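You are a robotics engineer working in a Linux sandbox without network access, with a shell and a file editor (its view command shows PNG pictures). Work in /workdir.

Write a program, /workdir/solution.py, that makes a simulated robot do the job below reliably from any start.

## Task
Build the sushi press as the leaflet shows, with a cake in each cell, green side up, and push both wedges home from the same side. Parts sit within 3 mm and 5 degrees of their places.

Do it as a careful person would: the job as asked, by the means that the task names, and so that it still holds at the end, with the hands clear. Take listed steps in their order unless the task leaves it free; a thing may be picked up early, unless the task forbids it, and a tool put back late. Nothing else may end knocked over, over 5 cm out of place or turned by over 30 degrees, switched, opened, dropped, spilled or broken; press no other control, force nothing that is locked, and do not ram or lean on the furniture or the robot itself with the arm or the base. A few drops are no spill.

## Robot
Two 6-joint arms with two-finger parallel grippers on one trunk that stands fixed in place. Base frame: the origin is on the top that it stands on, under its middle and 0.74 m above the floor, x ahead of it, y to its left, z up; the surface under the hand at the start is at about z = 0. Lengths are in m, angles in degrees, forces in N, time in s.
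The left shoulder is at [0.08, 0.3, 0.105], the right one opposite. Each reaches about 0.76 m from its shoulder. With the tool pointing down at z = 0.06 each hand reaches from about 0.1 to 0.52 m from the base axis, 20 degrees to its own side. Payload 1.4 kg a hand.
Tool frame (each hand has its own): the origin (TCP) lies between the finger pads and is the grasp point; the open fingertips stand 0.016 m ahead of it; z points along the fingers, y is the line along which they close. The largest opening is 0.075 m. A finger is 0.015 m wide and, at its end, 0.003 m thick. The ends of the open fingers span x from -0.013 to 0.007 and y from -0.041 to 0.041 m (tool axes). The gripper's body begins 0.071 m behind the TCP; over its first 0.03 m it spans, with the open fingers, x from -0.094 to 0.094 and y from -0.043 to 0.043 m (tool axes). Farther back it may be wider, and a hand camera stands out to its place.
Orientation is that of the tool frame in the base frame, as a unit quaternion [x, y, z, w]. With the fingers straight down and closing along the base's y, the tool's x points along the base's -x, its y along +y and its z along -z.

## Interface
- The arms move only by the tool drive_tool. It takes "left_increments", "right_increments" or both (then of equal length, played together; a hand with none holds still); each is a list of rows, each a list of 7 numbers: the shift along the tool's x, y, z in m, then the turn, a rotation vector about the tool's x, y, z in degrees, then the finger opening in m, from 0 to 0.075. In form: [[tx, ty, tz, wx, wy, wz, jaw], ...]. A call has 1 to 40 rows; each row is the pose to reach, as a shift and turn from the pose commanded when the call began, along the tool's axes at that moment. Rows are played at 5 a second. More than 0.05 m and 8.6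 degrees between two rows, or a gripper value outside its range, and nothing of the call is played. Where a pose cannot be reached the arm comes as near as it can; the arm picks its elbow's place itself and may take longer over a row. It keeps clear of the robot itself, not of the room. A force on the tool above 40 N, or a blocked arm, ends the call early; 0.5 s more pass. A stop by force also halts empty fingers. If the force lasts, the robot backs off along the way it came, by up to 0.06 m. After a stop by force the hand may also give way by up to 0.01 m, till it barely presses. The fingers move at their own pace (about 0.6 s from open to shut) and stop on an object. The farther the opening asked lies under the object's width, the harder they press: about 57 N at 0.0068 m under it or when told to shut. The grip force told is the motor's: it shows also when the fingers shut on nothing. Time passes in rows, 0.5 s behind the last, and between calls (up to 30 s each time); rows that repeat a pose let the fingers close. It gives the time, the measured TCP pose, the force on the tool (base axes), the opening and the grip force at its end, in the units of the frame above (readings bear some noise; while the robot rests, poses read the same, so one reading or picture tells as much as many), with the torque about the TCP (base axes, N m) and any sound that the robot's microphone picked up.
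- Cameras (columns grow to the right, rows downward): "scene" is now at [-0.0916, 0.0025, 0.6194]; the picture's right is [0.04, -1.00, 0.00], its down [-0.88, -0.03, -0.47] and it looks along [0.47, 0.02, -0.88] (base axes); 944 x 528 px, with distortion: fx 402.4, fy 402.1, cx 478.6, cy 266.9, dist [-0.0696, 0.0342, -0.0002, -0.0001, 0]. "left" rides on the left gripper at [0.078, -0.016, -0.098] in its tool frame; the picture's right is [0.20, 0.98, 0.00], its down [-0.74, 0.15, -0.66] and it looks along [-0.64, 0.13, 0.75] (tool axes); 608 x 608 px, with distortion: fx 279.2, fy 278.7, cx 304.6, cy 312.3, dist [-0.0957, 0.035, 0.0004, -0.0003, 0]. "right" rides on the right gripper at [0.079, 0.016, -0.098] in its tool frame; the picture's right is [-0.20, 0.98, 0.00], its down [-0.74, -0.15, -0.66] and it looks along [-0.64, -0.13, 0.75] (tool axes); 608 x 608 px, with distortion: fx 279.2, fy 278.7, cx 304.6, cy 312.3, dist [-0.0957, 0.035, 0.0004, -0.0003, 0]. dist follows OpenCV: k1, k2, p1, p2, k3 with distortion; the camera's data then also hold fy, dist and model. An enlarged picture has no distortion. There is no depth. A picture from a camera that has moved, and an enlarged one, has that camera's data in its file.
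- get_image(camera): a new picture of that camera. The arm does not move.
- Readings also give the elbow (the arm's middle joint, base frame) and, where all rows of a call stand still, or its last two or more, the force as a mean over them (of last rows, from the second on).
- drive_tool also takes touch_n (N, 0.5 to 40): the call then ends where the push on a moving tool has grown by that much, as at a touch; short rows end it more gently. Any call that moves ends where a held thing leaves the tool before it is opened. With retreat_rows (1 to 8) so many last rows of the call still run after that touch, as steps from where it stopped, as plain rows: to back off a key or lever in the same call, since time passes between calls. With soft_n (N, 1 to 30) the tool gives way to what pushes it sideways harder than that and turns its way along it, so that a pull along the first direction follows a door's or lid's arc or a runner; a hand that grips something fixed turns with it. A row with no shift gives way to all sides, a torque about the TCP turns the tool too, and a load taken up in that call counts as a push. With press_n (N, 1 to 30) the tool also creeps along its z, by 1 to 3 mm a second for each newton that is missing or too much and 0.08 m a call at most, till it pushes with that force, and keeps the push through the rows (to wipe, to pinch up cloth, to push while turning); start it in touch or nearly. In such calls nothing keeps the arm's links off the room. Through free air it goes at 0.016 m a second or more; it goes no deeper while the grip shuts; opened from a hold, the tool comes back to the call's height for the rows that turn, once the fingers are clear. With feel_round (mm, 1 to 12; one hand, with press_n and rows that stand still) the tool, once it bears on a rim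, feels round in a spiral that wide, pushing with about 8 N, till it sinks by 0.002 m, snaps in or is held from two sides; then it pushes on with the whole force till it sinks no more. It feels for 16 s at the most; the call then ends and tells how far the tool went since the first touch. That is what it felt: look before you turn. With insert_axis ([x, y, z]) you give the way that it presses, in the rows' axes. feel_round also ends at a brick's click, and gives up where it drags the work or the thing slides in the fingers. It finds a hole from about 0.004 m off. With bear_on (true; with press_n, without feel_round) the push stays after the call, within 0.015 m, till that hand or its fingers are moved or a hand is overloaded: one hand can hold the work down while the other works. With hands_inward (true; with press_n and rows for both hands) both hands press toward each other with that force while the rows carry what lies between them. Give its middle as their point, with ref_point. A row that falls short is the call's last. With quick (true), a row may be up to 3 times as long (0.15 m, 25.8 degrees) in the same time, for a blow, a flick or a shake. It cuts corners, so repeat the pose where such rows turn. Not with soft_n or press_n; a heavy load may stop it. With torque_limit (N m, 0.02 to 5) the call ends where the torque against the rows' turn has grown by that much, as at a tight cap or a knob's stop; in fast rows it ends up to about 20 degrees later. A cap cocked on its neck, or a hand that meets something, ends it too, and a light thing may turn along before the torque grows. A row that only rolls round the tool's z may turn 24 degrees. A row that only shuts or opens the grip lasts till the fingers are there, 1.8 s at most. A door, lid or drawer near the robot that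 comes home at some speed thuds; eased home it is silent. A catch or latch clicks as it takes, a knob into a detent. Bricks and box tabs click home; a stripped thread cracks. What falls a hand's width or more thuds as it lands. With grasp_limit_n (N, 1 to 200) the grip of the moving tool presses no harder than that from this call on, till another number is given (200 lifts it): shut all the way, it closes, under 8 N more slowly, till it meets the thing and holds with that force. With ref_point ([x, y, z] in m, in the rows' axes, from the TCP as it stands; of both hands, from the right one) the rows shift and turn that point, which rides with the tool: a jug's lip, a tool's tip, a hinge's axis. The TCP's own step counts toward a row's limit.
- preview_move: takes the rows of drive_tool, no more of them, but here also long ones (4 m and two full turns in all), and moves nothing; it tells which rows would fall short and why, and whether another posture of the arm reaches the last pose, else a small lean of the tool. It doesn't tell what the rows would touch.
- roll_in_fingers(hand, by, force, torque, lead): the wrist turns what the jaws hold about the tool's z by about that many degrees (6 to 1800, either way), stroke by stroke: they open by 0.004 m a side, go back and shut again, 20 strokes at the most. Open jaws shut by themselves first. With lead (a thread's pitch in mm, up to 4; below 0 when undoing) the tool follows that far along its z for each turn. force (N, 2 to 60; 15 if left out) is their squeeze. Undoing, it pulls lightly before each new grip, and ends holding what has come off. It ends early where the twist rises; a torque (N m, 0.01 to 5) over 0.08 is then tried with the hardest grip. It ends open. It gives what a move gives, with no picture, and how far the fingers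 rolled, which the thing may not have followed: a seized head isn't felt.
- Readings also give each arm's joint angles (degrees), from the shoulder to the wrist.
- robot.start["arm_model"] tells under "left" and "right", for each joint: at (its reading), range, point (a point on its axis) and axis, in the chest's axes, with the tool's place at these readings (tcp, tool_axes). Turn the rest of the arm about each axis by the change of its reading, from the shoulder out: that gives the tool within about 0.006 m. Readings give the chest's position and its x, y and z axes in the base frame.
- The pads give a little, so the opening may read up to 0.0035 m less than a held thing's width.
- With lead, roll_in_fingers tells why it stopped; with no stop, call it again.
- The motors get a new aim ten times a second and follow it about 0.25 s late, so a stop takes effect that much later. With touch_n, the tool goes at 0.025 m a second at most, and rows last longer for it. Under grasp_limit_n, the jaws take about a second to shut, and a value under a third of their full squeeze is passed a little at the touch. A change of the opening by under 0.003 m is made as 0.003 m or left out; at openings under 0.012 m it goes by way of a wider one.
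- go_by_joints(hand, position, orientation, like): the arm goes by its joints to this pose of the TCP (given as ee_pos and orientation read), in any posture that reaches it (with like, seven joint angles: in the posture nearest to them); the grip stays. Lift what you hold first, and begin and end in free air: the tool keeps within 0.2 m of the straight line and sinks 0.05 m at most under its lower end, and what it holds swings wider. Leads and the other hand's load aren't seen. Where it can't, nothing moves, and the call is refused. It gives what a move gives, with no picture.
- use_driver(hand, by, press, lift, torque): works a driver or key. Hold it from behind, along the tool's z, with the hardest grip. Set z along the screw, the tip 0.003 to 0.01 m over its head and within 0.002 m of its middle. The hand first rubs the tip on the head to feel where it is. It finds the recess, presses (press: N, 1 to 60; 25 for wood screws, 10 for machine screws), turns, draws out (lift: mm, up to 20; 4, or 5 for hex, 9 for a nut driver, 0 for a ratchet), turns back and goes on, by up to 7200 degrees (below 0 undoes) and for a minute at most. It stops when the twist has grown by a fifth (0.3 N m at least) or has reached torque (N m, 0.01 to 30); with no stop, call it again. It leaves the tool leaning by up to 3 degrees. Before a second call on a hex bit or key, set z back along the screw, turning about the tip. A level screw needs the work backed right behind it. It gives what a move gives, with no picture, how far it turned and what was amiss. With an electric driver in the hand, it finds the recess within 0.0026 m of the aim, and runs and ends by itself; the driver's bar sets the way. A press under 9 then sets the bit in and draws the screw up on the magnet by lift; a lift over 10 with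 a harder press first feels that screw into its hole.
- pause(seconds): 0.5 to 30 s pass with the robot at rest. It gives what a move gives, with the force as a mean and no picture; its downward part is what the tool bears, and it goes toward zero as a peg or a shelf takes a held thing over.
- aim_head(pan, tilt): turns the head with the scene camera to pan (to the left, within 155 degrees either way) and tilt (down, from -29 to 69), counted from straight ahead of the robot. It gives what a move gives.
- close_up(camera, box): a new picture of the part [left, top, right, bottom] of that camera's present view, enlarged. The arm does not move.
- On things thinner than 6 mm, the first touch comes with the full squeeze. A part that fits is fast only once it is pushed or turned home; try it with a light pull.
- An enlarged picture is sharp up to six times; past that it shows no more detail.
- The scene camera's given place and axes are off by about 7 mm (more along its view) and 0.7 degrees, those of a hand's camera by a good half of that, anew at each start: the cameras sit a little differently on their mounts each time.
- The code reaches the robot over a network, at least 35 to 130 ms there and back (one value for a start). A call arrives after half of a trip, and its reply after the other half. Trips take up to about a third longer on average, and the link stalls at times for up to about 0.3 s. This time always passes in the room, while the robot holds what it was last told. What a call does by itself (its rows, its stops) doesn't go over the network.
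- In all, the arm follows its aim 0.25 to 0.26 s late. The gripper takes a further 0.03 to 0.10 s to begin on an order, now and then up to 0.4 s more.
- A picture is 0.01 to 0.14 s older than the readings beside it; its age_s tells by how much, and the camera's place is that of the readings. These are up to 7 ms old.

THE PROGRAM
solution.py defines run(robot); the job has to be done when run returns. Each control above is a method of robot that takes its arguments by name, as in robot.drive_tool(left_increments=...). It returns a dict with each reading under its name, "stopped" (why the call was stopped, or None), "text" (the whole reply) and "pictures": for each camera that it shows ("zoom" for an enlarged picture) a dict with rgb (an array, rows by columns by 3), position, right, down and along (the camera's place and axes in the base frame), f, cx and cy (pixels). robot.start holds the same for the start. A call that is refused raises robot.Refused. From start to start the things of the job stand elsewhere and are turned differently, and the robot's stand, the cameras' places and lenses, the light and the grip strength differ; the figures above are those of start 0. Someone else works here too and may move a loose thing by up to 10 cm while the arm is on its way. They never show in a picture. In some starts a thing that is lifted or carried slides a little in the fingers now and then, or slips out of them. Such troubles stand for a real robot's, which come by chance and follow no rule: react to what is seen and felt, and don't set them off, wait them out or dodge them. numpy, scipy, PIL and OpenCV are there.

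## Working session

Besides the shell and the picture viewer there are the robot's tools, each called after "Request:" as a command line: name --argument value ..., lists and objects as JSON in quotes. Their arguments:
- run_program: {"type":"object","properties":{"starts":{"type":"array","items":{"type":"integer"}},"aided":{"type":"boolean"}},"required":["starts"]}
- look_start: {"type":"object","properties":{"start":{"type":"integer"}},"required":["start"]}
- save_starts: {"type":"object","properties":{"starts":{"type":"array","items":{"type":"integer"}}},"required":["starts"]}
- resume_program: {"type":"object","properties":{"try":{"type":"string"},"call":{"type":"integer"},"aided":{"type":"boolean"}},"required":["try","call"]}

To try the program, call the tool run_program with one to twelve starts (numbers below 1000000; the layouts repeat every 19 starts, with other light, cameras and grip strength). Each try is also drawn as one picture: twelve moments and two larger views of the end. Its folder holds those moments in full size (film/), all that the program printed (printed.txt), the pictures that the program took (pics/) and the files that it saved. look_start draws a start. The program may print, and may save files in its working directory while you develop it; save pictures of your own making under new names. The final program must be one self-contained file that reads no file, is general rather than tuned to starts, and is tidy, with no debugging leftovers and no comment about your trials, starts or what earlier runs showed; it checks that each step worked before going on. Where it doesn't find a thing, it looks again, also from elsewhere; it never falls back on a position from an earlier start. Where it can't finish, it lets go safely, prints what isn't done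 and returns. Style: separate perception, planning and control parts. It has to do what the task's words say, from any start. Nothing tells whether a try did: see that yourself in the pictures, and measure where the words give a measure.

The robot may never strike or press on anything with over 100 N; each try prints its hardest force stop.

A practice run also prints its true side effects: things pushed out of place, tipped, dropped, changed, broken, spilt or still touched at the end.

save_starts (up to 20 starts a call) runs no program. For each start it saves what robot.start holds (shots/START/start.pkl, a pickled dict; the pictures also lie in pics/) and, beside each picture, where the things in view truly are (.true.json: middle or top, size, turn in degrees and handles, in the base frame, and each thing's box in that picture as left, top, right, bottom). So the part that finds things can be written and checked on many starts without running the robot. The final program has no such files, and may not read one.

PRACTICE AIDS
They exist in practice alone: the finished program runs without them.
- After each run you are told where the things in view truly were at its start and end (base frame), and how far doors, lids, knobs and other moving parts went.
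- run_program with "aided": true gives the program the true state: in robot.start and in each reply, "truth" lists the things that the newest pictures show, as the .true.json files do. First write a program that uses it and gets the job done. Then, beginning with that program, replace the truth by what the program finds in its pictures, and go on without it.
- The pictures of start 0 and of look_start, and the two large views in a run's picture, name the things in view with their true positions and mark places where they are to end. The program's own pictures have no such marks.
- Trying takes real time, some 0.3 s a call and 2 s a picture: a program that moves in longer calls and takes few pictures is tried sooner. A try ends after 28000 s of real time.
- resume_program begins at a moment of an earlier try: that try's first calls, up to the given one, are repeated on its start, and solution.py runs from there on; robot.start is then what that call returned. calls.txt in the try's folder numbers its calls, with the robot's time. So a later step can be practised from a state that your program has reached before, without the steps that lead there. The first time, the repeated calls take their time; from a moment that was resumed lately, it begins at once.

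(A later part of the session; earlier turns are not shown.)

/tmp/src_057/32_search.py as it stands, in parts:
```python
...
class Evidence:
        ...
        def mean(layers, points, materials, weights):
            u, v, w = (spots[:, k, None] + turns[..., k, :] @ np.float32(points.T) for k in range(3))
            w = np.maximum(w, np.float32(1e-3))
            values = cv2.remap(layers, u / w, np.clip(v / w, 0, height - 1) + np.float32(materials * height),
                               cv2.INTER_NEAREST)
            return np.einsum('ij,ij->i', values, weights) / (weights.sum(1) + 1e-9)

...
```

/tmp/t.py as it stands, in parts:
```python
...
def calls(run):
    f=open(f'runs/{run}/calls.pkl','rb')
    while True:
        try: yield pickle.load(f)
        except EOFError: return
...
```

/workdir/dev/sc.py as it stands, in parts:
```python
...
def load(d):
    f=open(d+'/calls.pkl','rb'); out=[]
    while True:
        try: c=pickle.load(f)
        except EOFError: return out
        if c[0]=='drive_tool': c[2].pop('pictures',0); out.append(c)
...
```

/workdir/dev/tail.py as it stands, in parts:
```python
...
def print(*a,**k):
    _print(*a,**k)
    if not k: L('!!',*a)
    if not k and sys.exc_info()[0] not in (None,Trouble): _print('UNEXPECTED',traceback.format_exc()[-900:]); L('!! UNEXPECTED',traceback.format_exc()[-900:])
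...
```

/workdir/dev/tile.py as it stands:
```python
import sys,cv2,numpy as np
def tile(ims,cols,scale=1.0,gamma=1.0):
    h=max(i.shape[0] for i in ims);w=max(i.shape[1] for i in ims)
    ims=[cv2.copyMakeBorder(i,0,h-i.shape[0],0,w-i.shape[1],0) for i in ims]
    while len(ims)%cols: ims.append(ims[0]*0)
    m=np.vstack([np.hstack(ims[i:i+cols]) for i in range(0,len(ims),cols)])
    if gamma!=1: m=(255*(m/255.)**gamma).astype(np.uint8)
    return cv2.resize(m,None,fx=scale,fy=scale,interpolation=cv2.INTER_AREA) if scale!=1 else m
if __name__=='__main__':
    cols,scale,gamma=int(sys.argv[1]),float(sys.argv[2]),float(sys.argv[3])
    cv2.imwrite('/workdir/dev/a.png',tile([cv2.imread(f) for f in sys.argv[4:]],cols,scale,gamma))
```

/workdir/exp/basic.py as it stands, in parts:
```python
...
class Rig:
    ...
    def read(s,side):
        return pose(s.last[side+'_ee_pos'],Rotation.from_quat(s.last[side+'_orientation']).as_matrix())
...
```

```bash
cd /workdir; cat src/36_eyes.py
```

```text
# ======================================================================================
# Perception: taking pictures and keeping the world up to date
# ======================================================================================
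SURE, GOOD, FAIR, POOR = 0.7, 0.52, 0.45, 0.35


def box_round(lens, camera, points, margin):
    """The box of a camera's plain picture that holds the points and a margin (m) round them."""
    points = (np.asarray(points)[:, None] + margin * np.vstack([np.eye(3), -np.eye(3)])).reshape(-1, 3)
    local = apply(inverse(camera), points)
    flat = np.clip(local[:, :2] / np.maximum(local[:, 2:], 0.02), -1.4, 1.4)
    square = np.minimum((flat ** 2).sum(1, keepdims=True), 2.0)
    bent = flat * (1 + lens['dist'][0] * square + lens['dist'][1] * square ** 2)
    pixels = bent * lens['f'] + (lens['cx'], lens['cy'])
    size = np.array(lens['rgb'].shape[1::-1])
    span = size * np.clip((np.ptp(np.clip(pixels, 0, size), axis=0) / size).max(), 0.22, 1)
    middle = (np.clip(pixels, 0, size).min(0) + np.clip(pixels, 0, size).max(0)) / 2
    corner = np.clip(middle - span / 2, 0, size - span)
    return [int(v) for v in np.r_[corner, corner + span]]


def carried_over(covariance, source, target):
    """The covariance of one frame's pose as felt in another frame."""
    A = adjoint(inverse(target) @ source)
    return A @ covariance @ A.T


def seat_priors(slot, base, fall):
    """The ways in which a part may lie after it was let go that far out of its slot, the right one first."""
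    body, home = slot.body, slot.body.T
    if body.kind == 'wedge':
        tipped = home @ shift(y=-10.75 * MM) @ turn(X, 6 * DEG) @ shift(y=7 * MM)
        return [Prior(body, spread((0.7, slack, 0.25), (tilt, 1, 1.5)), T)
                for T, slack, tilt in ((home, 2.5, 0.4), (tipped, 4, 1.2), (tipped @ shift(y=-10 * MM), 7, 3))]
    twist, middle = min(4.0, 0.15 / body.shape.radius), pose(body.shape.centre)
    priors = [Prior(body, spread(2 + out / (4 * MM), twist + out / (3 * MM), middle), moved(home, out * base.T[:3, 2]))
              for out in dict.fromkeys((0.0, fall / 2, fall))]
    if body.kind == 'cake':
        tumbles = [turn(axis, angle * DEG) for axis in (X, Y) for angle in (30, -30, 60, -60, 90, -90)] + [OVERTURNED]
        priors += [Prior(body, spread(4, 8, middle), home @ lying('cake', tumble)) for tumble in tumbles]
    return priors + [Prior(body, priors[0].covariance, T) for T in body.look_alikes()]


def toppled_priors(body, slot, base):
    """The ways in which a long wall may lean or lie, in the press or beside it, after it was pushed over."""
    middle, edge, outward = pose(body.shape.centre), (FLOOR_TOP - SLAB_TOP) * MM, np.sign(slot.local[1, 3])
    over = [shift(y=-s * 5 * MM, z=edge) @ turn(X, s * lean * DEG) @ shift(y=s * 5 * MM, z=-sunk * MM)
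            for s in (1, -1) for lean, sunk in ((90, 11), (90, 4), (60, 6), (35, 6), (18, 6))]
    off = [shift(y=outward * out * MM, z=(height - SLAB_TOP) * MM) @ turn(X, -outward * lean * DEG) @ inverse(middle)
           for lean, out, height in ((130, 38, 18), (120, 43, 15), (150, 33, 21), (210, 47, 21))]
    return [Prior(body, spread((3, 4, 2), (8, 1, twist), middle), slot.poses(base)[0] @ T)
            for poses, twist in ((over, 1), (off, 2.5)) for T in poses]


class Eyes:
    """Takes pictures and fits the world and the arms' calibrations to them."""

    def __init__(self, rig, arms, world):
        self.rig, self.arms, self.world = rig, arms, world
        self.lenses, self.whites = rig.robot.start['pictures'], {}
        self.scene = self.scene_prior = None

    def _picture(self, name, camera=None, points=None, margin=0.0):
        lens = self.lenses[name]
        box = [0, 0, *lens['rgb'].shape[1::-1]] if points is None else box_round(lens, camera.T, points, margin)
        return self.rig.call('close_up', camera=name, box=box)['pictures']['zoom']

    def _classified(self, name, view, whole):
        """Whole pictures tell the colour of the table in this camera, by which materials are told apart."""
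        whites = self.whites.setdefault(name, [])
        white = view.table_colour() if whole and len(whites) < 3 else None
        if white is not None:
            whites.append(white)
        colours = np.array(whites or [np.full(3, np.median(view.coarse))])
        view.classify(np.median(colours / colours[:, 1:2], axis=0) * np.median(colours[:, 1]), self.world.bodies)
        return view

    def aim_head(self, pan):
        self.rig.call('aim_head', pan=float(pan), tilt=58.0)
        self.scene = None

    def scene_view(self, points=None, margin=0.0):
        picture = self._picture('scene', self.scene, points, margin)
        if self.scene is None:
            self.scene = Node(told_pose(picture))
            self.scene_prior = Prior(self.scene, spread((5, 5, 8), 0.6))
        screens = [node for arm in self.arms.values() for node in arm.nodes()]
        return self._classified('scene', View(picture, self.scene, screens, 4 * MM), points is None)

    def hand_view(self, arm, points=None, margin=0.0, hiders=()):
        picture = self._picture(arm.side, arm.camera, points, margin)
        arm.update(told_pose(picture) @ inverse(arm.calibration.told_mount))
        screens = arm.nodes()
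        for node in screens[len(LINKS):]:
            node.ride_on(arm.camera)
        screens = [*screens[:2], *screens[len(LINKS):-1], *hiders]
        view = View(picture, arm.camera, screens, (1.2 if arm.calibrated else 4) * MM, True)
        return self._classified(arm.side, view, points is None)

    def _learn(self, arm, covariance):
        arm.calibration.learn(arm.q, arm.camera.T, covariance)

    def _expect(self, arm):
        mean, covariance = arm.calibration.expected_camera(arm.q)
        return Prior(arm.camera, covariance, mean)

    # ---------------------------------------------------------------- the scene camera
    def find_base(self):
        """Finds the base in the whole scene picture."""
        view = self.scene_view()
        zone = self.world.zone() if self.world.home is not None else ((0.1, 0.6), (-0.45, 0.45))
        seated = self.world.press()[1:] if self.world.of_kind('base') else []
        found = search({'base': 1}, [view], [], zone, 0.25 if seated else 0.4)
        if not found:
            return None
        T = max((found[0].T @ flip for flip in symmetries('base')), key=lambda T: T[0, 1])
        if self.world.home is None:
            self.world.bodies.append(found[0])
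            self.world.home = T[:3, 3] * (1, 1, 0)
        self.world.base.T = T
        return view

    def _follow_press(self, views, parts):
        """Fits the press near its place by some parts of it; gives the agreement, or None if they are hidden."""
        base = self.world.base
        views = views or [self.scene_view(base.corners(), 10 * MM)]
        before, pairs = base.T, [(view, body) for view in views for body in parts]
        prior = Prior(base, base.level_spread((2, 2, 0.01), (0.01, 0.01, 1)))
        share, number, _ = locate(pairs, self.world.bodies, prior, 2)
        if share < POOR or number < 150 or np.abs(apply(before, base.shape.corners) - base.corners()).max() < 1.5 * MM:
            base.T = before
        return share if number >= 150 else None

    def check_press(self, views=None):
        """Follows the press in the scene camera, and searches for it if it shows poorly; True if it has been moved."""
        base, press = self.world.base, self.world.press()
        before, share = base.T, self._follow_press(views, press)
        if share is not None and share < GOOD:
            near = base.T
            rival = self.find_base() and self._follow_press(views, press)
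            if not rival or rival < max(share + 0.05, FAIR):
                base.T = near
                if share < POOR and (self._follow_press(views, [base]) or 0) < GOOD:
                    raise Trouble('the press is not to be seen')
        return np.abs(apply(before, base.shape.corners) - base.corners()).max() > 4 * MM

    def toppled_walls(self, views=None):
        """The slots whose long wall no longer shows in its groove. Once the cross walls are all in, none can fall."""
        world, slots = self.world, []
        for slot in world.slots:
            if slot.kind == 'long wall' and slot.body and world.next_slot('divider'):
                views, body = views or [self.scene_view(world.base.corners(), 10 * MM)], slot.body
                prior = Prior(body, spread(0.7, 0.5))
                share, number, _ = locate([(view, body) for view in views], world.bodies, prior, 3)
                world.seat(slot, body)
                if share < POOR and number > 120:
                    slots.append(slot)
        return slots

    def _find_toppled(self, views):
        """Looks for a missing long wall in the press or leaning on it, where it doesn't stand out by its colour."""
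        world = self.world
        for slot in world.slots:
            if slot.kind == 'long wall' and slot.visit and not slot.body and world.missing([slot.kind]):
                body, fits = Body(slot.kind, np.eye(4)), []
                for prior in toppled_priors(body, slot, world.base):
                    body.T = prior.mean
                    share = locate([(view, body) for view in views], world.bodies + [body], prior, 4)[0]
                    fits.append((share - times_refuted(body, world.refuted) / 10, len(fits), body.T))
                share, _, body.T = max(fits)
                if share > GOOD:
                    world.bodies.append(body)

    def survey(self, wide=None):
        """Looks the whole table over with the scene camera: forgets what has moved and searches for what is missing."""
        world, first = self.world, wide is not None
        (near, far), (right, left) = world.zone() * (1, 0.97) + ((0.06, 0), (0.04, 0))
        x, y = (near + far) / 2 - 0.04, world.home[1]
        views = [self.scene_view([(a, b, 0) for a in xs for b in ys], 10 * MM)
                 for xs in ((near, x), (x, far)) for ys in ((right + 0.08, y), (y, left - 0.08))]
        views.append(wide or self.scene_view())
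        if first:
            self._level_scene(views)
        else:
            self.check_press(views)
        for slot in self.toppled_walls(views):
            print(f'The {slot.name} has fallen over.')
            for other in world.slots:
                if other is slot or (other.body and other.kind in CROSS_WALLS):
                    world.unseat(other)
        for body in world.loose() + ([] if first else world.of_kind(*BOARDS)):
            traces = trace_all([(view, body) for view in views], world.bodies, 5)
            share, number = agreement(traces, 2.5)
            if share < FAIR and number >= 25:
                world.bodies.remove(body)
                world.lost_at = body.middle() if world.on_press(body) else world.lost_at
        self._find_toppled(views)
        for kinds in SEARCH_ROUNDS[1:]:
            self._search(kinds, views, 0.4 if kinds == BOARDS else 0.47)
            if first and kinds == BOARDS:
                self._level_scene(views)
                self._find_leaflet(views)
                for view in views:
                    view.classify(view.white, world.bodies)
        if first:
            self._level_scene(views)
        return views[-1]

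    def _search(self, kinds, views, least):
        """Searches for the missing things of some kinds; again after a find, which may have outshone others."""
        world, zone, found = self.world, self.world.zone() + ((0, 0), (0.03, -0.03)), True
        while found and world.missing(kinds):
            total = sum(world.missing(kinds).values())
            wanted = dict.fromkeys(kinds, total) if kinds == CROSS_WALLS else world.missing(kinds)
            found = search(wanted, views, world.bodies, zone, least, world.refuted)[:total]
            world.bodies += found
            if kinds == CROSS_WALLS:
                self._gauge(found, views)

    def _gauge(self, walls, views, weight=1.0):
        """End walls and dividers differ only in thickness, so each is fitted as both."""
        for wall in walls:
            others = [body for body in self.world.bodies if body is not wall]
            thick, thin = (rate(Body(kind, wall.T), views, others, self.world.ground(), 0.0) for kind in CROSS_WALLS)
            wall.thickness += weight * (thick.agreement - thin.agreement)
        self.world.sort_cross_walls()

    def _level_scene(self, views):
        """Corrects the scene camera's pose so that the things found lie flat on the table."""
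        world, things = self.world, [body for body in self.world.bodies if body.kind != 'leaflet']
        pairs = [(view, body) for view in views for body in things]
        for reach in (6, 4):
            priors = [(world.ground() if body.kind in RESTS else Ground([])).resting_prior(body, 20, 5)
                      for body in things]
            refine(pairs, world.bodies, priors + [self.scene_prior], reach)
        for body in world.of_kind('base', *BOARDS):
            body.T = Ground([]).resting_prior(body, 1, 1).mean

    def _find_leaflet(self, views):
        """The leaflet stands behind the press; where it isn't made out, the arms keep further off."""
        leaflet = Body('leaflet', pose(self.world.home + (0.16, 0, 0)))
        prior = Prior(leaflet, spread((18, 18, 1), (0.3, 1, 4)))
        if locate([(view, leaflet) for view in views], self.world.bodies + [leaflet], prior, 5)[0] < GOOD:
            leaflet.T = moved(prior.mean, -0.02 * X)
        self.world.bodies.append(leaflet)

    # ---------------------------------------------------------------- the hands' cameras
    def fit_press(self, arm, views, without=None):
        """Finds where the hand's camera is against the press; False if the press doesn't show as it should."""
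        pairs = [(view, body) for view in views for body in self.world.press() if body is not without]
        before, prior = arm.camera.T, self._expect(arm)
        play = carried_over(spread((1.5, 1.5, 0.5), 0.3), self.world.base.T, before)
        wider = Prior(arm.camera, prior.covariance + play, prior.mean)
        share, number, _ = locate(pairs, self.world.bodies, wider, 3 if arm.calibrated else 8)
        if share < (POOR if arm.calibrated else FAIR) or number < 100:
            arm.camera.T = before
            return False
        self._learn(arm, refine(pairs, self.world.bodies, [prior], 4)[1][arm.camera])
        return True

    def fit_pushed_press(self, arm, view):
        """The same for a press that the hand may have shifted or tilted, from which the arm must not learn."""
        prior, play = self._expect(arm), spread((1.5, 4, 0.5), (1.2, 0.2, 1.2))
        prior = Prior(arm.camera, prior.covariance + carried_over(play, self.world.base.T, arm.camera.T), arm.camera.T)
        return locate([(view, body) for body in self.world.press()], self.world.bodies, prior, 5)[0] > POOR

    def _likeliest(self, view, priors, handicap, enough=1.0, plenty=0):
        """Fits a body from each prior, unless the first agrees well enough; gives the best one's agreement and number.

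        The later priors have a handicap, which grows where they have less than plenty of edge points to show.
        Rice is full of edges, so a cake is judged by its green and its grains as well.
        """
        body, fits = priors[0].node, []
        for prior in priors:
            body.T = prior.mean
            share, number, _ = locate([(view, body)], self.world.bodies, prior, 4)
            share *= number / (number + 5)
            green = view.green_match(self.world.bodies) if body.kind == 'cake' else 0.0
            grain = view.grain_match(body)
            merit = share + green + grain - handicap * bool(fits) * max(1, plenty / (number + 1)) - 0.002 * prior.cost()
            fits.append((merit, share, len(fits), body.T))
            if grain > 0.45 or (fits[0][1] > enough and body.kind != 'cake'):
                break
        _, share, which, body.T = max(fits, key=lambda fit: fit[0])
        return share, which

    def fit_held(self, arm, view, first=False):
        """Finds how the held part sits in the fingers: as taken, or slid between the pads. False if it doesn't show.

        The first look also tells where the pads are, which a hard part then keeps to.
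        """
        body, taken = arm.held, arm.camera.T @ arm.held_at
        pads, off = inverse(taken) @ arm.tool() @ PAD, 1.0 if first or body.kind == 'cake' else 0.4
        guesses = [(0, (0.7, 1.2 * off, 0.7), (off, 1, off)), (0, (6, 1.5 * off, 6), (1.5 * off, 10, 1.5 * off))]
        guesses += [(tip, (4, 1.5 * off, 4), (1.5 * off, 10, 1.5 * off)) for tip in (25, -25, 50, -50)]
        priors = [Prior(body, spread(shifts, turns, pads), taken @ pads @ turn(Y, tip * DEG) @ inverse(pads))
                  for tip, shifts, turns in guesses]
        if body.kind == 'cake':
            squeezed = min(1.0, round(arm.width() / arm.held_width, 2))
            body.shape = squashed_cake(int(np.abs(pads[:3, 1]).argmax()), squeezed)
        handicap, plenty = (0.04, 150) if body.kind in ('long wall', *CROSS_WALLS) else (0.08, 0)
        share, slid = self._likeliest(view, priors if body.kind == 'cake' else priors[:2], handicap, plenty=plenty)
        if share < GOOD and body.kind != 'cake':
            so_far = Prior(body, priors[0].covariance)
            share, tipped = self._likeliest(view, [so_far] + priors[2:], 0.12, plenty=150)
            slid = slid or tipped
        seen = share > (FAIR if slid else POOR)
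        if not seen:
            body.T = taken
        elif body.kind == 'cake' and (not slid or view.grain_match(body) > 0.3):
            arm.held_at, body.grain = body.local, view.grain_of(body)
        elif (first or slid) and share > GOOD:
            arm.held_at = body.local
        return seen

    def fit_offered(self, taker, giver):
        """Finds where one hand is against the part that the other holds, which makes up for the errors of both arms."""
        body, view = giver.held, self.hand_view(taker, giver.held.corners(), 20 * MM, giver.nodes())
        before = taker.camera.T
        play = (self._expect(taker).covariance + carried_over(self._expect(giver).covariance, giver.camera.T, before)
                + carried_over(spread(1.5, 0.5), body.T, before))
        share, number, _ = locate([(view, body)], self.world.bodies, Prior(taker.camera, play), 5)
        if share > FAIR and number > 40:
            taker.calibration.pin(taker.q, taker.camera.T)
        else:
            taker.camera.T = before

    def fit_bar_ends(self, bar):
        """Shifts the bar along itself to where the scene camera shows its ends, which the hand's camera misses."""
        before, view, bodies = bar.T, self.scene_view(bar.corners(), 30 * MM), self.world.bodies
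        locate([(view, bar)], bodies, Prior(bar, spread((0.3, 3, 3), 1.2)), 2)
        bar.T = before @ end_shift(bar, [view], bodies, 100 * MM)
        share, number, _ = locate([(view, bar)], bodies, Prior(bar, spread((5, 2, 2), 1)), 4)
        bar.T = before @ shift(x=(inverse(before) @ bar.T)[0, 3] * (share > GOOD and number > 60))

    def learn_from_grip(self, arm, grip):
        """The part's faces lie against the pads, which shows where the camera is on the hand."""
        mount = inverse(arm.held.T @ grip.square) @ arm.camera.T
        arm.calibration.learn_mount(mount, spread((50, 0.5, 50), (1, 30, 1), inverse(mount) @ PAD))
        arm.calibration.pin(arm.q, arm.camera.T)

    def fit_loose(self, arm, body):
        """Finds a loose part near where it should be, from close by; False if it isn't there."""
        world, view = self.world, self.hand_view(arm, body.corners(), 22 * MM)
        camera_prior, fits = self._expect(arm), []
        if body.kind == 'bar':
            self.fit_bar_ends(body)
        elif body.kind in CROSS_WALLS:
            self._gauge([body], [view], 2.0)
        for T in [body.T] + body.look_alikes():
            body.T = T
            prior = world.ground().resting_prior(body, 2, 2)
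            play = carried_over(camera_prior.covariance, arm.camera.T, T)
            play = play + spread(1.5, min(4.0, 0.1 / body.shape.radius))
            share, number, _ = locate([(view, body)], world.bodies, Prior(body, prior.covariance + play), 5)
            fits.append((support(share, number) * (0.95 if fits else 1), share, number, prior, body.T))
        body.support, share, number, prior, body.T = max(fits, key=lambda fit: fit[0])
        body.agreement, best = share, body
        if share < SURE:
            best = aslant(body, [view], [other for other in world.bodies if other is not body])
        if best.agreement < SURE - 0.1 * (body.kind != 'wedge'):
            best = max(best, self._search_near(body, [view], 40 * MM) or best, key=lambda rival: rival.agreement)
        if best.agreement > share + 0.03:
            body.T = best.T
            return True
        if share < GOOD or number < 40:
            return False
        before = arm.camera.T, body.T
        traces, covariances = refine([(view, body)], world.bodies, [camera_prior, prior], 4)
        if camera_prior.cost() + prior.cost() < 25 and agreement(traces)[0] > share - 0.15:
            self._learn(arm, covariances[arm.camera])
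        else:
            arm.camera.T, body.T = before
        return True

    def _search_near(self, body, views, reach):
        others = [b for b in self.world.bodies if b is not body]
        found = search({body.kind: 1}, views, others, body.middle()[:2, None] + (-reach, reach))
        return found[0] if found else None

    def find_again(self, arm, body):
        """Searches the hand's whole picture for a part that has gone from its place; forgets it if it isn't there."""
        found = self._search_near(body, [self.hand_view(arm)], 0.14)
        if found:
            body.T = found.T
        else:
            self.world.forget(body)

    def fit_seated(self, arm, slot, fall):
        """Finds a part that was let go that far out of its slot; False if it doesn't show near there."""
        body, base = slot.body, self.world.base
        view = self.hand_view(arm, body.corners(), 30 * MM)
        self.fit_press(arm, [view], without=body)
        home = body.T
        if body.kind == 'bar':
            self.fit_bar_ends(body)
        handicap, enough = 0.12 if body.kind == 'cake' else 0.04, 1.0 if body.kind == 'wedge' else SURE
        share, _ = self._likeliest(view, seat_priors(slot, base, fall), handicap, enough)
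        others = [other for other in self.world.bodies if other is not body]
        seen = share > (GOOD + 0.05 if body.kind == 'bar' else FAIR)
        seen &= body.kind != 'cake' or view.green_match(self.world.bodies) > view.green_match(others)
        if not seen:
            body.T = home
        return seen

    def search_missing(self, arm):
        """Searches the hand's whole picture for whatever is missing; gives the view."""
        view = self.hand_view(arm)
        for kinds in SEARCH_ROUNDS[2:]:
            self._search(kinds, [view], 0.5)
        return view
```

```bash
cd /workdir; R=runs/061_start87; python - <<'E'
import pickle,cv2,numpy as np
f=open('/workdir/runs/061_start87/calls.pkl','rb'); k=0; ims=[]
while k<=606:
    name,kw,rep=pickle.load(f)
    if 594<=k<=606:
        print(k,name,{a:(b if 'incr' not in a else len(b)) for a,b in kw.items()},rep.get('stopped'),rep['right_ee_pos'],rep['right_contact_force'],rep['right_gripper_width'],[ (t['name'][:12],t['centre'],t['yaw'],t['tilt']) for t in rep.get('truth',[]) if t['name'] in('sushi press base','wedge')])
        for c,p in rep.get('pictures',{}).items():
            if c=='zoom': cv2.imwrite(f'/tmp/p{k}.png',cv2.imdecode(p['rgb'],1)[...,::-1])
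    k+=1
E
ls /tmp/p59*.png /tmp/p60*.png; python dev/tile.py 3 0.75 1 $R/ov/592_166_held.jpg $R/ov/595_168_held.jpg $R/ov/595_169_pushed.jpg /tmp/p600.png /tmp/p602.png /tmp/p604.png
```

```text
594 drive_tool {'right_increments': 4, 'touch_n': 5.0} None [0.3156, -0.0641, 0.135] [-1.3, -0.5, -0.7] 0.0132 [('sushi press ', [0.375, 0.06, 0.07], -90.0, 0), ('wedge', [0.367, 0.182, 0.121], -91.0, 6), ('wedge', [0.339, -0.061, 0.124], -90.0, 1)]Traceback (most recent call last):
  File "<stdin>", line 6, in <module>
KeyError: 'right_ee_pos'
ls: cannot access '/tmp/p59*.png': No such file or directory
ls: cannot access '/tmp/p60*.png': No such file or directory
[ WARN:0@0.020] global loadsave.cpp:275 findDecoder imread_('/tmp/p600.png'): can't open/read file: check file path/integrity
[ WARN:0@0.020] global loadsave.cpp:275 findDecoder imread_('/tmp/p602.png'): can't open/read file: check file path/integrity
[ WARN:0@0.020] global loadsave.cpp:275 findDecoder imread_('/tmp/p604.png'): can't open/read file: check file path/integrity
Traceback (most recent call last):
  File "/workdir/dev/tile.py", line 11, in <module>
    cv2.imwrite('/workdir/dev/a.png',tile([cv2.imread(f) for f in sys.argv[4:]],cols,scale,gamma))
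                                     ~~~~^^^^^^^^^^^^^^^^^^^^^^^^^^^^^^^^^^^^^^^^^^^^^^^^^^^^^^^^
  File "/workdir/dev/tile.py", line 3, in tile
    h=max(i.shape[0] for i in ims);w=max(i.shape[1] for i in ims)
  File "/workdir/dev/tile.py", line 3, in <genexpr>
    h=max(i.shape[0] for i in ims);w=max(i.shape[1] for i in ims)
          ^^^^^^^
AttributeError: 'NoneType' object has no attribute 'shape'
```

View /workdir/dev/a.png

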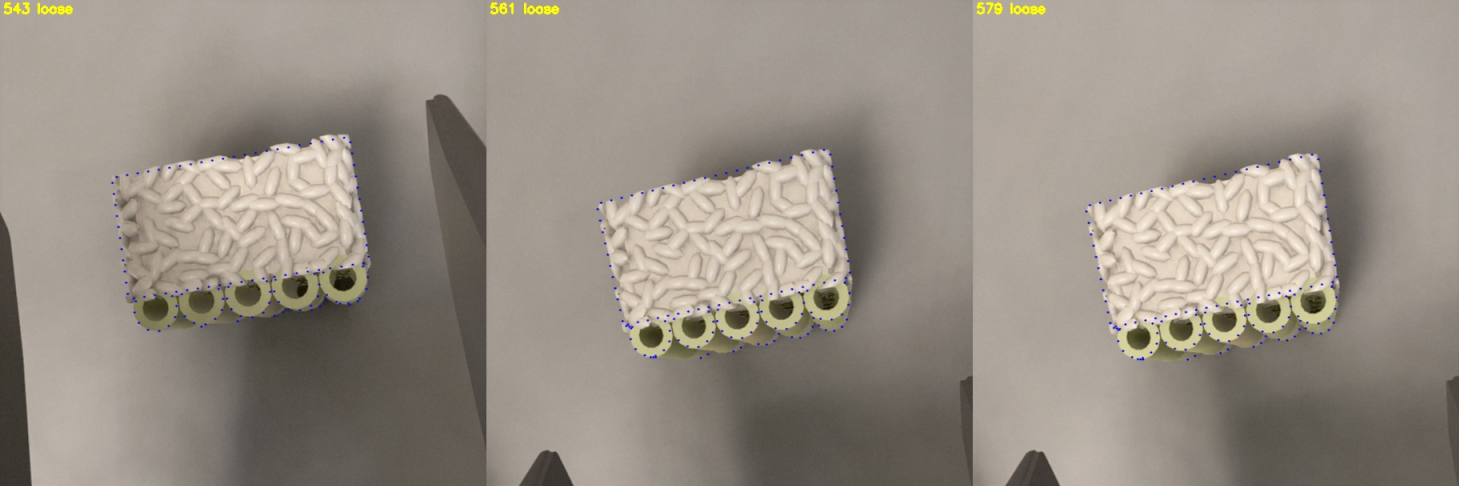

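```bash
cd /workdir; cat > dev/calls.py <<'E'
import pickle,cv2,sys,numpy as np
run,a,b,side=sys.argv[1],int(sys.argv[2]),int(sys.argv[3]),sys.argv[4]; names=sys.argv[5:]
f=open(f'/workdir/runs/{run}/calls.pkl','rb'); k=0
while k<=b:
    name,kw,rep=pickle.load(f)
    if k>=a:
        print(k,name[:5],{x[:5]:(y if 'incr' not in x else len(y)) for x,y in kw.items() if x!='box'},(rep.get('stopped') or '')[:20],rep.get(side+'_ee_pos',''),rep.get(side+'_contact_force',''),rep.get(side+'_gripper_width',''),[(t['centre'],t['yaw'],t['tilt']) for t in rep.get('truth',[]) if any(n in t['name'] for n in names) and 'board' not in t['name']])
        for c,p in rep.get('pictures',{}).items():
            if c=='zoom': cv2.imwrite(f'/tmp/p{k}.png',cv2.imdecode(p['rgb'],1)[...,::-1])
            else: cv2.imwrite(f'/tmp/p{k}{c}.png',cv2.imdecode(p['rgb'],1)[...,::-1])
    k+=1
E
R=runs/061_start87; python dev/calls.py 061_start87 592 606 right base wedge; ls /tmp/p59*.png /tmp/p60*.png; python dev/tile.py 3 0.75 1 $R/ov/592_166_held.jpg $R/ov/595_168_held.jpg $R/ov/595_169_pushed.jpg /tmp/p598right.png /tmp/p599right.png /tmp/p601right.png
```

```text
592 close {'camer': 'right'}     [([0.375, 0.06, 0.07], -90.0, 0), ([0.367, 0.182, 0.121], -91.0, 6), ([0.323, -0.061, 0.125], -90.0, 1)]
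593 drive {'right': 2, 'touch': 8.0}  [0.297, -0.0633, 0.1369] [-0.6, -1.1, -0.7] 0.0132 [([0.375, 0.06, 0.07], -90.0, 0), ([0.367, 0.182, 0.121], -91.0, 6), ([0.322, -0.061, 0.126], -90.0, 1)]
594 drive {'right': 4, 'touch': 5.0}  [0.3156, -0.0641, 0.135] [-1.3, -0.5, -0.7] 0.0132 [([0.375, 0.06, 0.07], -90.0, 0), ([0.367, 0.182, 0.121], -91.0, 6), ([0.339, -0.061, 0.124], -90.0, 1)]
595 close {'camer': 'right'}     [([0.375, 0.06, 0.07], -90.0, 0), ([0.367, 0.182, 0.121], -91.0, 6), ([0.339, -0.061, 0.124], -90.0, 1)]
596 drive {'right': 3, 'touch': 5.0}  [0.3155, -0.0636, 0.133] [1.2, 1.7, 0.4] 0.0132 [([0.375, 0.06, 0.07], -90.0, 0), ([0.367, 0.182, 0.121], -91.0, 6), ([0.34, -0.062, 0.122], -89.0, 3)]
597 drive {'right': 3, 'touch': 5.0} stopped in row 2 (ri [0.3159, -0.0638, 0.1327] [1.3, 1.7, -0.9] 0.0132 [([0.375, 0.06, 0.07], -90.0, 0), ([0.367, 0.182, 0.121], -91.0, 6), ([0.341, -0.062, 0.122], -90.0, 3)]
598 drive {'right': 3, 'touch': 8.0}  [0.3237, -0.0653, 0.1327] [-2.5, -0.5, -3.0] 0.0132 [([0.375, 0.06, 0.07], -90.0, 0), ([0.367, 0.182, 0.121], -91.0, 6), ([0.347, -0.062, 0.122], -89.0, 3)]
599 drive {'right': 4}  [0.3089, -0.063, 0.1341] [1.6, 0.4, -3.4] 0.0132 [([0.369, 0.06, 0.07], -93.0, 0), ([0.367, 0.181, 0.121], -93.0, 6), ([0.334, -0.062, 0.123], -90.0, 2)]
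600 close {'camer': 'scene'}     [([0.369, 0.06, 0.07], -93.0, 0), ([0.367, 0.181, 0.121], -93.0, 6), ([0.334, -0.062, 0.123], -90.0, 2)]
601 drive {'right': 4}  [0.2863, -0.0603, 0.1347] [2.4, 0.4, -3.7] 0.0132 [([0.357, 0.061, 0.07], -98.0, 0), ([0.366, 0.182, 0.121], -98.0, 6), ([0.311, -0.059, 0.123], -90.0, 2)]
602 close {'camer': 'scene'}     [([0.357, 0.061, 0.07], -98.0, 0), ([0.366, 0.182, 0.121], -98.0, 6), ([0.311, -0.059, 0.123], -90.0, 2)]
603 close {'camer': 'scene'}     [([0.357, 0.061, 0.07], -98.0, 0), ([0.366, 0.182, 0.121], -98.0, 6), ([0.311, -0.059, 0.123], -90.0, 2)]
604 close {'camer': 'scene'}     [([0.357, 0.061, 0.07], -98.0, 0), ([0.366, 0.182, 0.121], -98.0, 6), ([0.311, -0.059, 0.123], -90.0, 2)]
605 drive {'right': 4}  [0.2737, -0.0676, 0.1348] [4.2, 5.4, -3.7] 0.0132 [([0.351, 0.056, 0.07], -100.0, 0), ([0.364, 0.177, 0.121], -100.0, 6), ([0.298, -0.063, 0.123], -89.0, 3)]
606 drive {'right': 18}  [0.296, -0.4642, 0.1785] [2.5, -1.0, 0.5] 0.013 [([0.379, -0.103, 0.07], -87.0, 0), ([0.355, 0.017, 0.12], -83.0, 8), ([0.302, -0.476, 0.149], -148.0, 47)]
/tmp/p592.png
/tmp/p595.png
/tmp/p600.png
/tmp/p602.png
/tmp/p603.png
/tmp/p604.png[ WARN:0@0.015] global loadsave.cpp:275 findDecoder imread_('/tmp/p598right.png'): can't open/read file: check file path/integrity
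[ WARN:0@0.016] global loadsave.cpp:275 findDecoder imread_('/tmp/p599right.png'): can't open/read file: check file path/integrity
[ WARN:0@0.016] global loadsave.cpp:275 findDecoder imread_('/tmp/p601right.png'): can't open/read file: check file path/integrity
Traceback (most recent call last):
  File "/workdir/dev/tile.py", line 11, in <module>
    cv2.imwrite('/workdir/dev/a.png',tile([cv2.imread(f) for f in sys.argv[4:]],cols,scale,gamma))
                                     ~~~~^^^^^^^^^^^^^^^^^^^^^^^^^^^^^^^^^^^^^^^^^^^^^^^^^^^^^^^^
  File "/workdir/dev/tile.py", line 3, in tile
    h=max(i.shape[0] for i in ims);w=max(i.shape[1] for i in ims)
  File "/workdir/dev/tile.py", line 3, in <genexpr>
    h=max(i.shape[0] for i in ims);w=max(i.shape[1] for i in ims)
          ^^^^^^^
AttributeError: 'NoneType' object has no attribute 'shape'
```

View /workdir/dev/a.png

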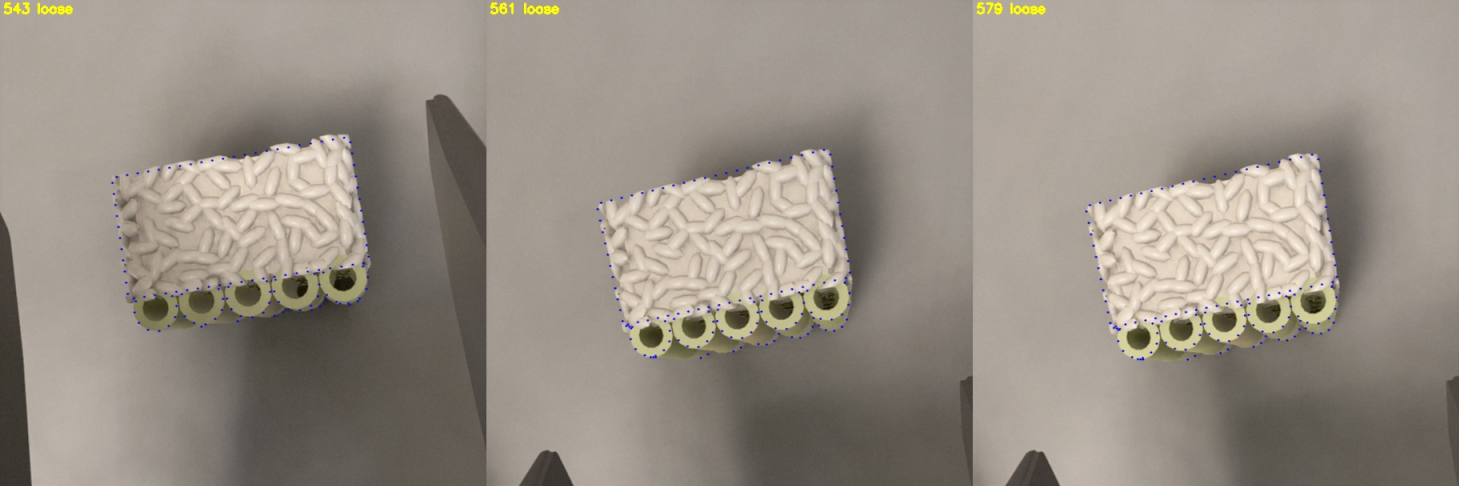

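```bash
cd /workdir; R=runs/061_start87; python dev/tile.py 3 0.75 1 $R/ov/592_166_held.jpg $R/ov/595_168_held.jpg $R/ov/595_169_pushed.jpg /tmp/p600.png /tmp/p602.png /tmp/p604.png && echo ok
```

```text
ok
```

View /workdir/dev/a.png

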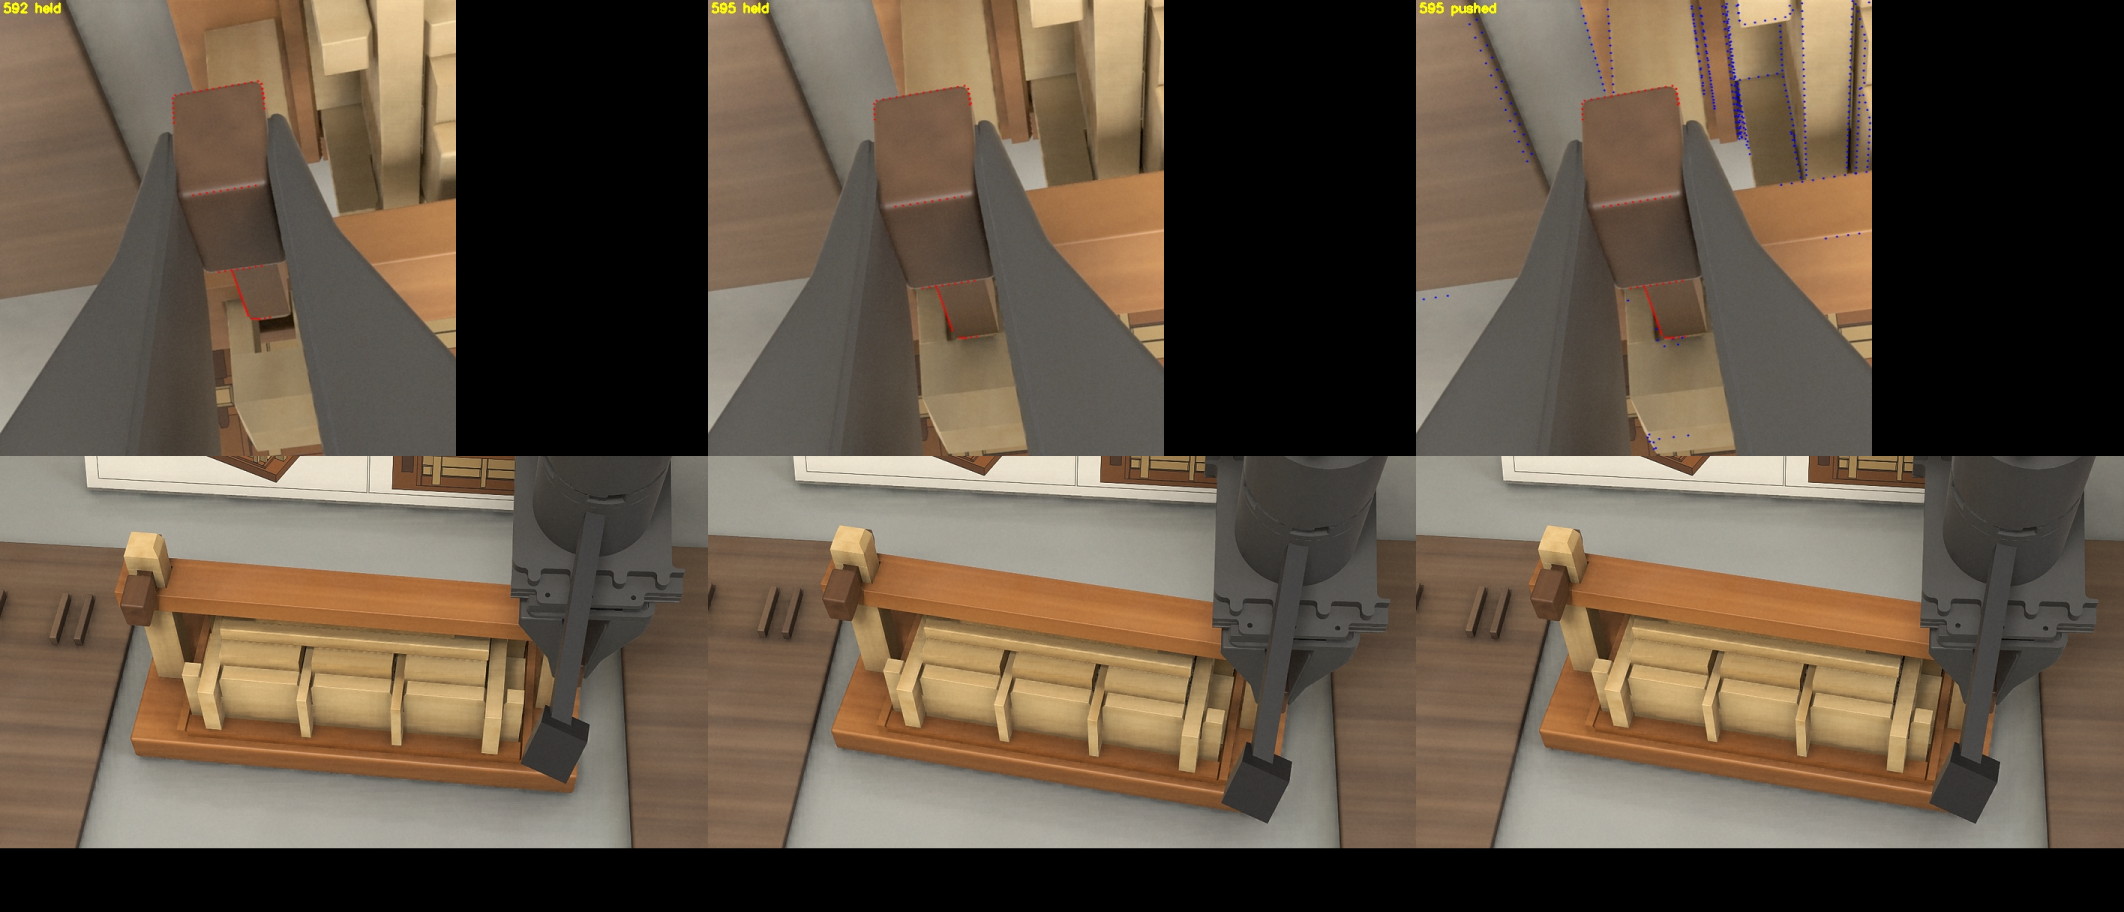

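```bash
cd /workdir; cat > /tmp/w.py <<'E'
import glob,re,numpy as np
num=lambda s:[float(x) for x in re.findall(r'-?\d+\.?\d*',s)]
rows=[]
for f in sorted(glob.glob('/workdir/runs/0[56]*/dev.txt')):
    if int(f.split('/')[3][:3])<51: continue
    L=open(f).read().split('\n'); berr=None
    for i,l in enumerate(L):
        if ' base  ' in l and 'err' in l: berr=num(l.split('err')[1].split(']')[0])
        if ' PUT ' in l: put=' '.join(l.split()[4:10])
        if ' pushed ' in l and 'err' in L[i-1]:
            e=num(L[i-1].split('err')[1].split(']')[0]); by=num(l.split('by')[1])
            nxt=L[i+1:i+9]; stuck=any('stuck' in x for x in nxt)
            F=[num(x.split(' F ')[1].split(']')[0]) for x in nxt if ' F ' in x][:3]
            left=[num(x.split('left')[1])[0] for x in nxt if 'feel_to' in x][:3]
            rows.append((e[2],by[2],e[0]-(berr or [0])[0],by[0],stuck))
            if stuck or abs(e[2])>1.6: print(f.split('/')[3],l.split()[2],put,'err',e,'by',by,'berr',berr,left,'STUCK' if stuck else '')
r=np.array(rows,float); print(len(r),r.mean(0),r.std(0)); print(np.corrcoef(r[:,:4].T).round(2))
print(np.percentile(r[:,0],[2,10,50,90,98]),np.percentile(r[:,0]+np.clip(r[:,1],-1,2),[2,10,50,90,98]))
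E
python /tmp/w.py; grep -n "wedge" src/34_world.py
```

```text
051_start42 #468 left w14 tilt 15 cam-low jaw err [-3.0, 12.6, -2.0] by [0.3, -0.2, -0.5] berr [-4.9, 12.3, 0.2] [0.9, 1.0] 
054_start48 #1261 left w14 tilt 15 cam-low jaw err [-5.0, -4.2, 1.7] by [-0.6, -0.3, 0.4] berr None [1.6, 12.0] 
054_start48 #1291 right w14 tilt 16 cam-low jaw err [-3.9, -5.2, -1.8] by [-0.0, 0.6, -0.1] berr None [1.6, 1.1] STUCK
054_start48 #1298 right w14 tilt 16 cam-low jaw err [-3.5, -6.3, -1.5] by [-0.2, 1.4, 0.1] berr None [3.1, 1.6] STUCK
055_start50 #499 right w14 tilt 30 cam-low jaw err [10.7, -12.8, -2.5] by [0.1, -0.4, 0.8] berr [8.4, -13.4, 0.2] [1.0, 0.1] 
055_start51 #452 right w14 tilt 15 cam-low jaw err [-0.0, -0.9, -2.0] by [0.0, 1.0, 0.8] berr [-2.4, 0.7, 0.2] [1.0, 1.9] 
055_start54 #503 right w14 tilt 16 cam-low jaw err [2.0, -2.1, -2.8] by [0.2, 0.8, -0.7] berr [-2.7, -1.2, 0.2] [1.4, 3.2] 
055_start55 #590 right w14 tilt 30 cam-high jaw err [4.6, 9.9, 1.7] by [-0.3, 0.2, 0.5] berr [7.7, 10.5, 0.3] [2.1, 3.5] 
055_start64 #574 right w14 tilt 15 cam-low jaw err [-2.4, -5.0, -0.8] by [-1.3, 1.4, 0.9] berr [-4.1, -2.6, 0.2] [3.5, 2.2] STUCK
055_start65 #534 right w14 tilt 15 cam-low jaw err [10.4, -5.7, -1.7] by [-0.2, 0.8, -0.3] berr [7.1, -4.7, 0.2] [1.2, 1.6] 
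055_start66 #521 left w14 tilt 16 cam-low jaw err [-4.8, 0.9, 1.6] by [-1.6, -1.5, 0.2] berr [-4.0, -0.3, 0.2] [2.4, 0.6] STUCK
055_start66 #584 right w14 tilt 16 cam-low jaw err [-0.8, -2.2, -0.8] by [-0.8, 1.0, 0.2] berr [-4.0, -0.3, 0.2] [2.2, 1.3] STUCK
055_start67 #511 right w14 tilt 16 cam-low jaw err [3.7, 6.8, -1.7] by [0.5, 1.4, 0.2] berr [0.3, 9.2, 0.2] [1.1, 0.5] STUCK
056_start49 #537 right w14 tilt 16 cam-low jaw err [-4.7, -3.0, -2.2] by [0.1, 1.3, -0.9] berr [-10.5, -0.1, 0.2] [2.8, 5.6] 
056_start53 #489 right w14 tilt 16 cam-low jaw err [-2.0, -7.3, -1.9] by [1.5, -0.3, -1.0] berr [-6.4, -7.4, 0.2] [1.1, 3.1] 
056_start60 #615 right w14 tilt 15 cam-low jaw err [-9.3, -8.3, -0.2] by [-1.1, 1.6, 0.1] berr [-10.3, -6.4, 0.2] [1.2, 1.6] STUCK
056_start76 #626 left w14 tilt 45 cam-low jaw err [-2.0, 5.4, -0.0] by [-0.8, -0.4, -0.0] berr [-4.5, 4.5, 0.2] [0.7, 1.4] STUCK
057_start69 #480 right w14 tilt 14 cam-low jaw err [-6.9, 5.1, -0.2] by [-2.3, 1.4, 0.9] berr [-8.0, 7.5, 0.2] [4.1] STUCK
057_start69 #546 right w14 tilt 14 cam-low jaw err [-5.6, 6.1, -1.2] by [0.8, 0.8, -0.7] berr [-8.0, 7.5, 0.2] [1.8, 2.2] STUCK
057_start69 #555 right w14 tilt 14 cam-low jaw err [-5.0, 7.5, -1.9] by [-0.3, -0.3, 0.4] berr [-8.0, 7.5, 0.2] [0.7, 1.3, 1.0] 
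057_start70 #434 right w14 tilt 16 cam-low jaw err [-3.0, -0.0, 1.6] by [-1.2, -1.5, 2.0] berr [-1.5, -1.9, 0.2] [1.9, 0.7] STUCK
061_start82 #587 right w14 tilt 16 cam-low jaw err [5.3, -9.3, -1.7] by [0.6, -0.3, -0.3] berr [3.8, -9.6, 0.2] [0.2, 1.1, 1.6] 
061_start87 #595 right w14 tilt 16 cam-low jaw err [6.3, 0.1, -2.7] by [0.5, 0.8, -0.9] berr [0.8, 2.5, 0.2] [0.8, 7.2] STUCK
061_start88 #622 right w14 tilt 15 cam-low jaw err [-0.0, 4.8, -2.0] by [-0.2, 0.3, -0.0] berr [-3.8, 5.2, 0.2] [1.0, 1.0, 3.5] 
061_start89 #474 right w14 tilt 15 cam-low jaw err [1.1, 2.7, -2.2] by [-1.0, 1.4, 0.8] berr [-1.8, 4.5, 0.2] [0.3, 1.9, 0.9] 
118 [-0.43305085  0.10932203  0.94830508 -0.25677966  0.10169492] [0.9857506  0.47710058 2.20499176 0.74224566 0.30224669]
[[ 1.    0.31 -0.57 -0.29]
 [ 0.31  1.   -0.26 -0.65]
 [-0.57 -0.26  1.    0.17]
 [-0.29 -0.65  0.17  1.  ]]
[-2.398 -1.7   -0.3    1.     1.6  ] [-3.032 -1.9   -0.2    1.23   2.066]
8:        'lid': ((2.5, 2.5, 3), 4), 'bar': ((3, 3, 3), 4), 'wedge': ((1.5, 0.8, 1.5), 3.8)}
9:# The wedges go 1.75 mm deeper than the leaflet draws them, so that their heavy heads cannot tip them off the bar.
53:        """The same, but a wedge need only be in its post."""
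54:        return self.holds(base, body, {**PLAY, 'wedge': ((4, 30, 8), 25)})
66:            + [Slot(f'{name} wedge', 'wedge', (s * POST_X, WEDGE_Y, 109.8), False, 46, 34, (3.5,), unit((0, -1, 0.06)))
```

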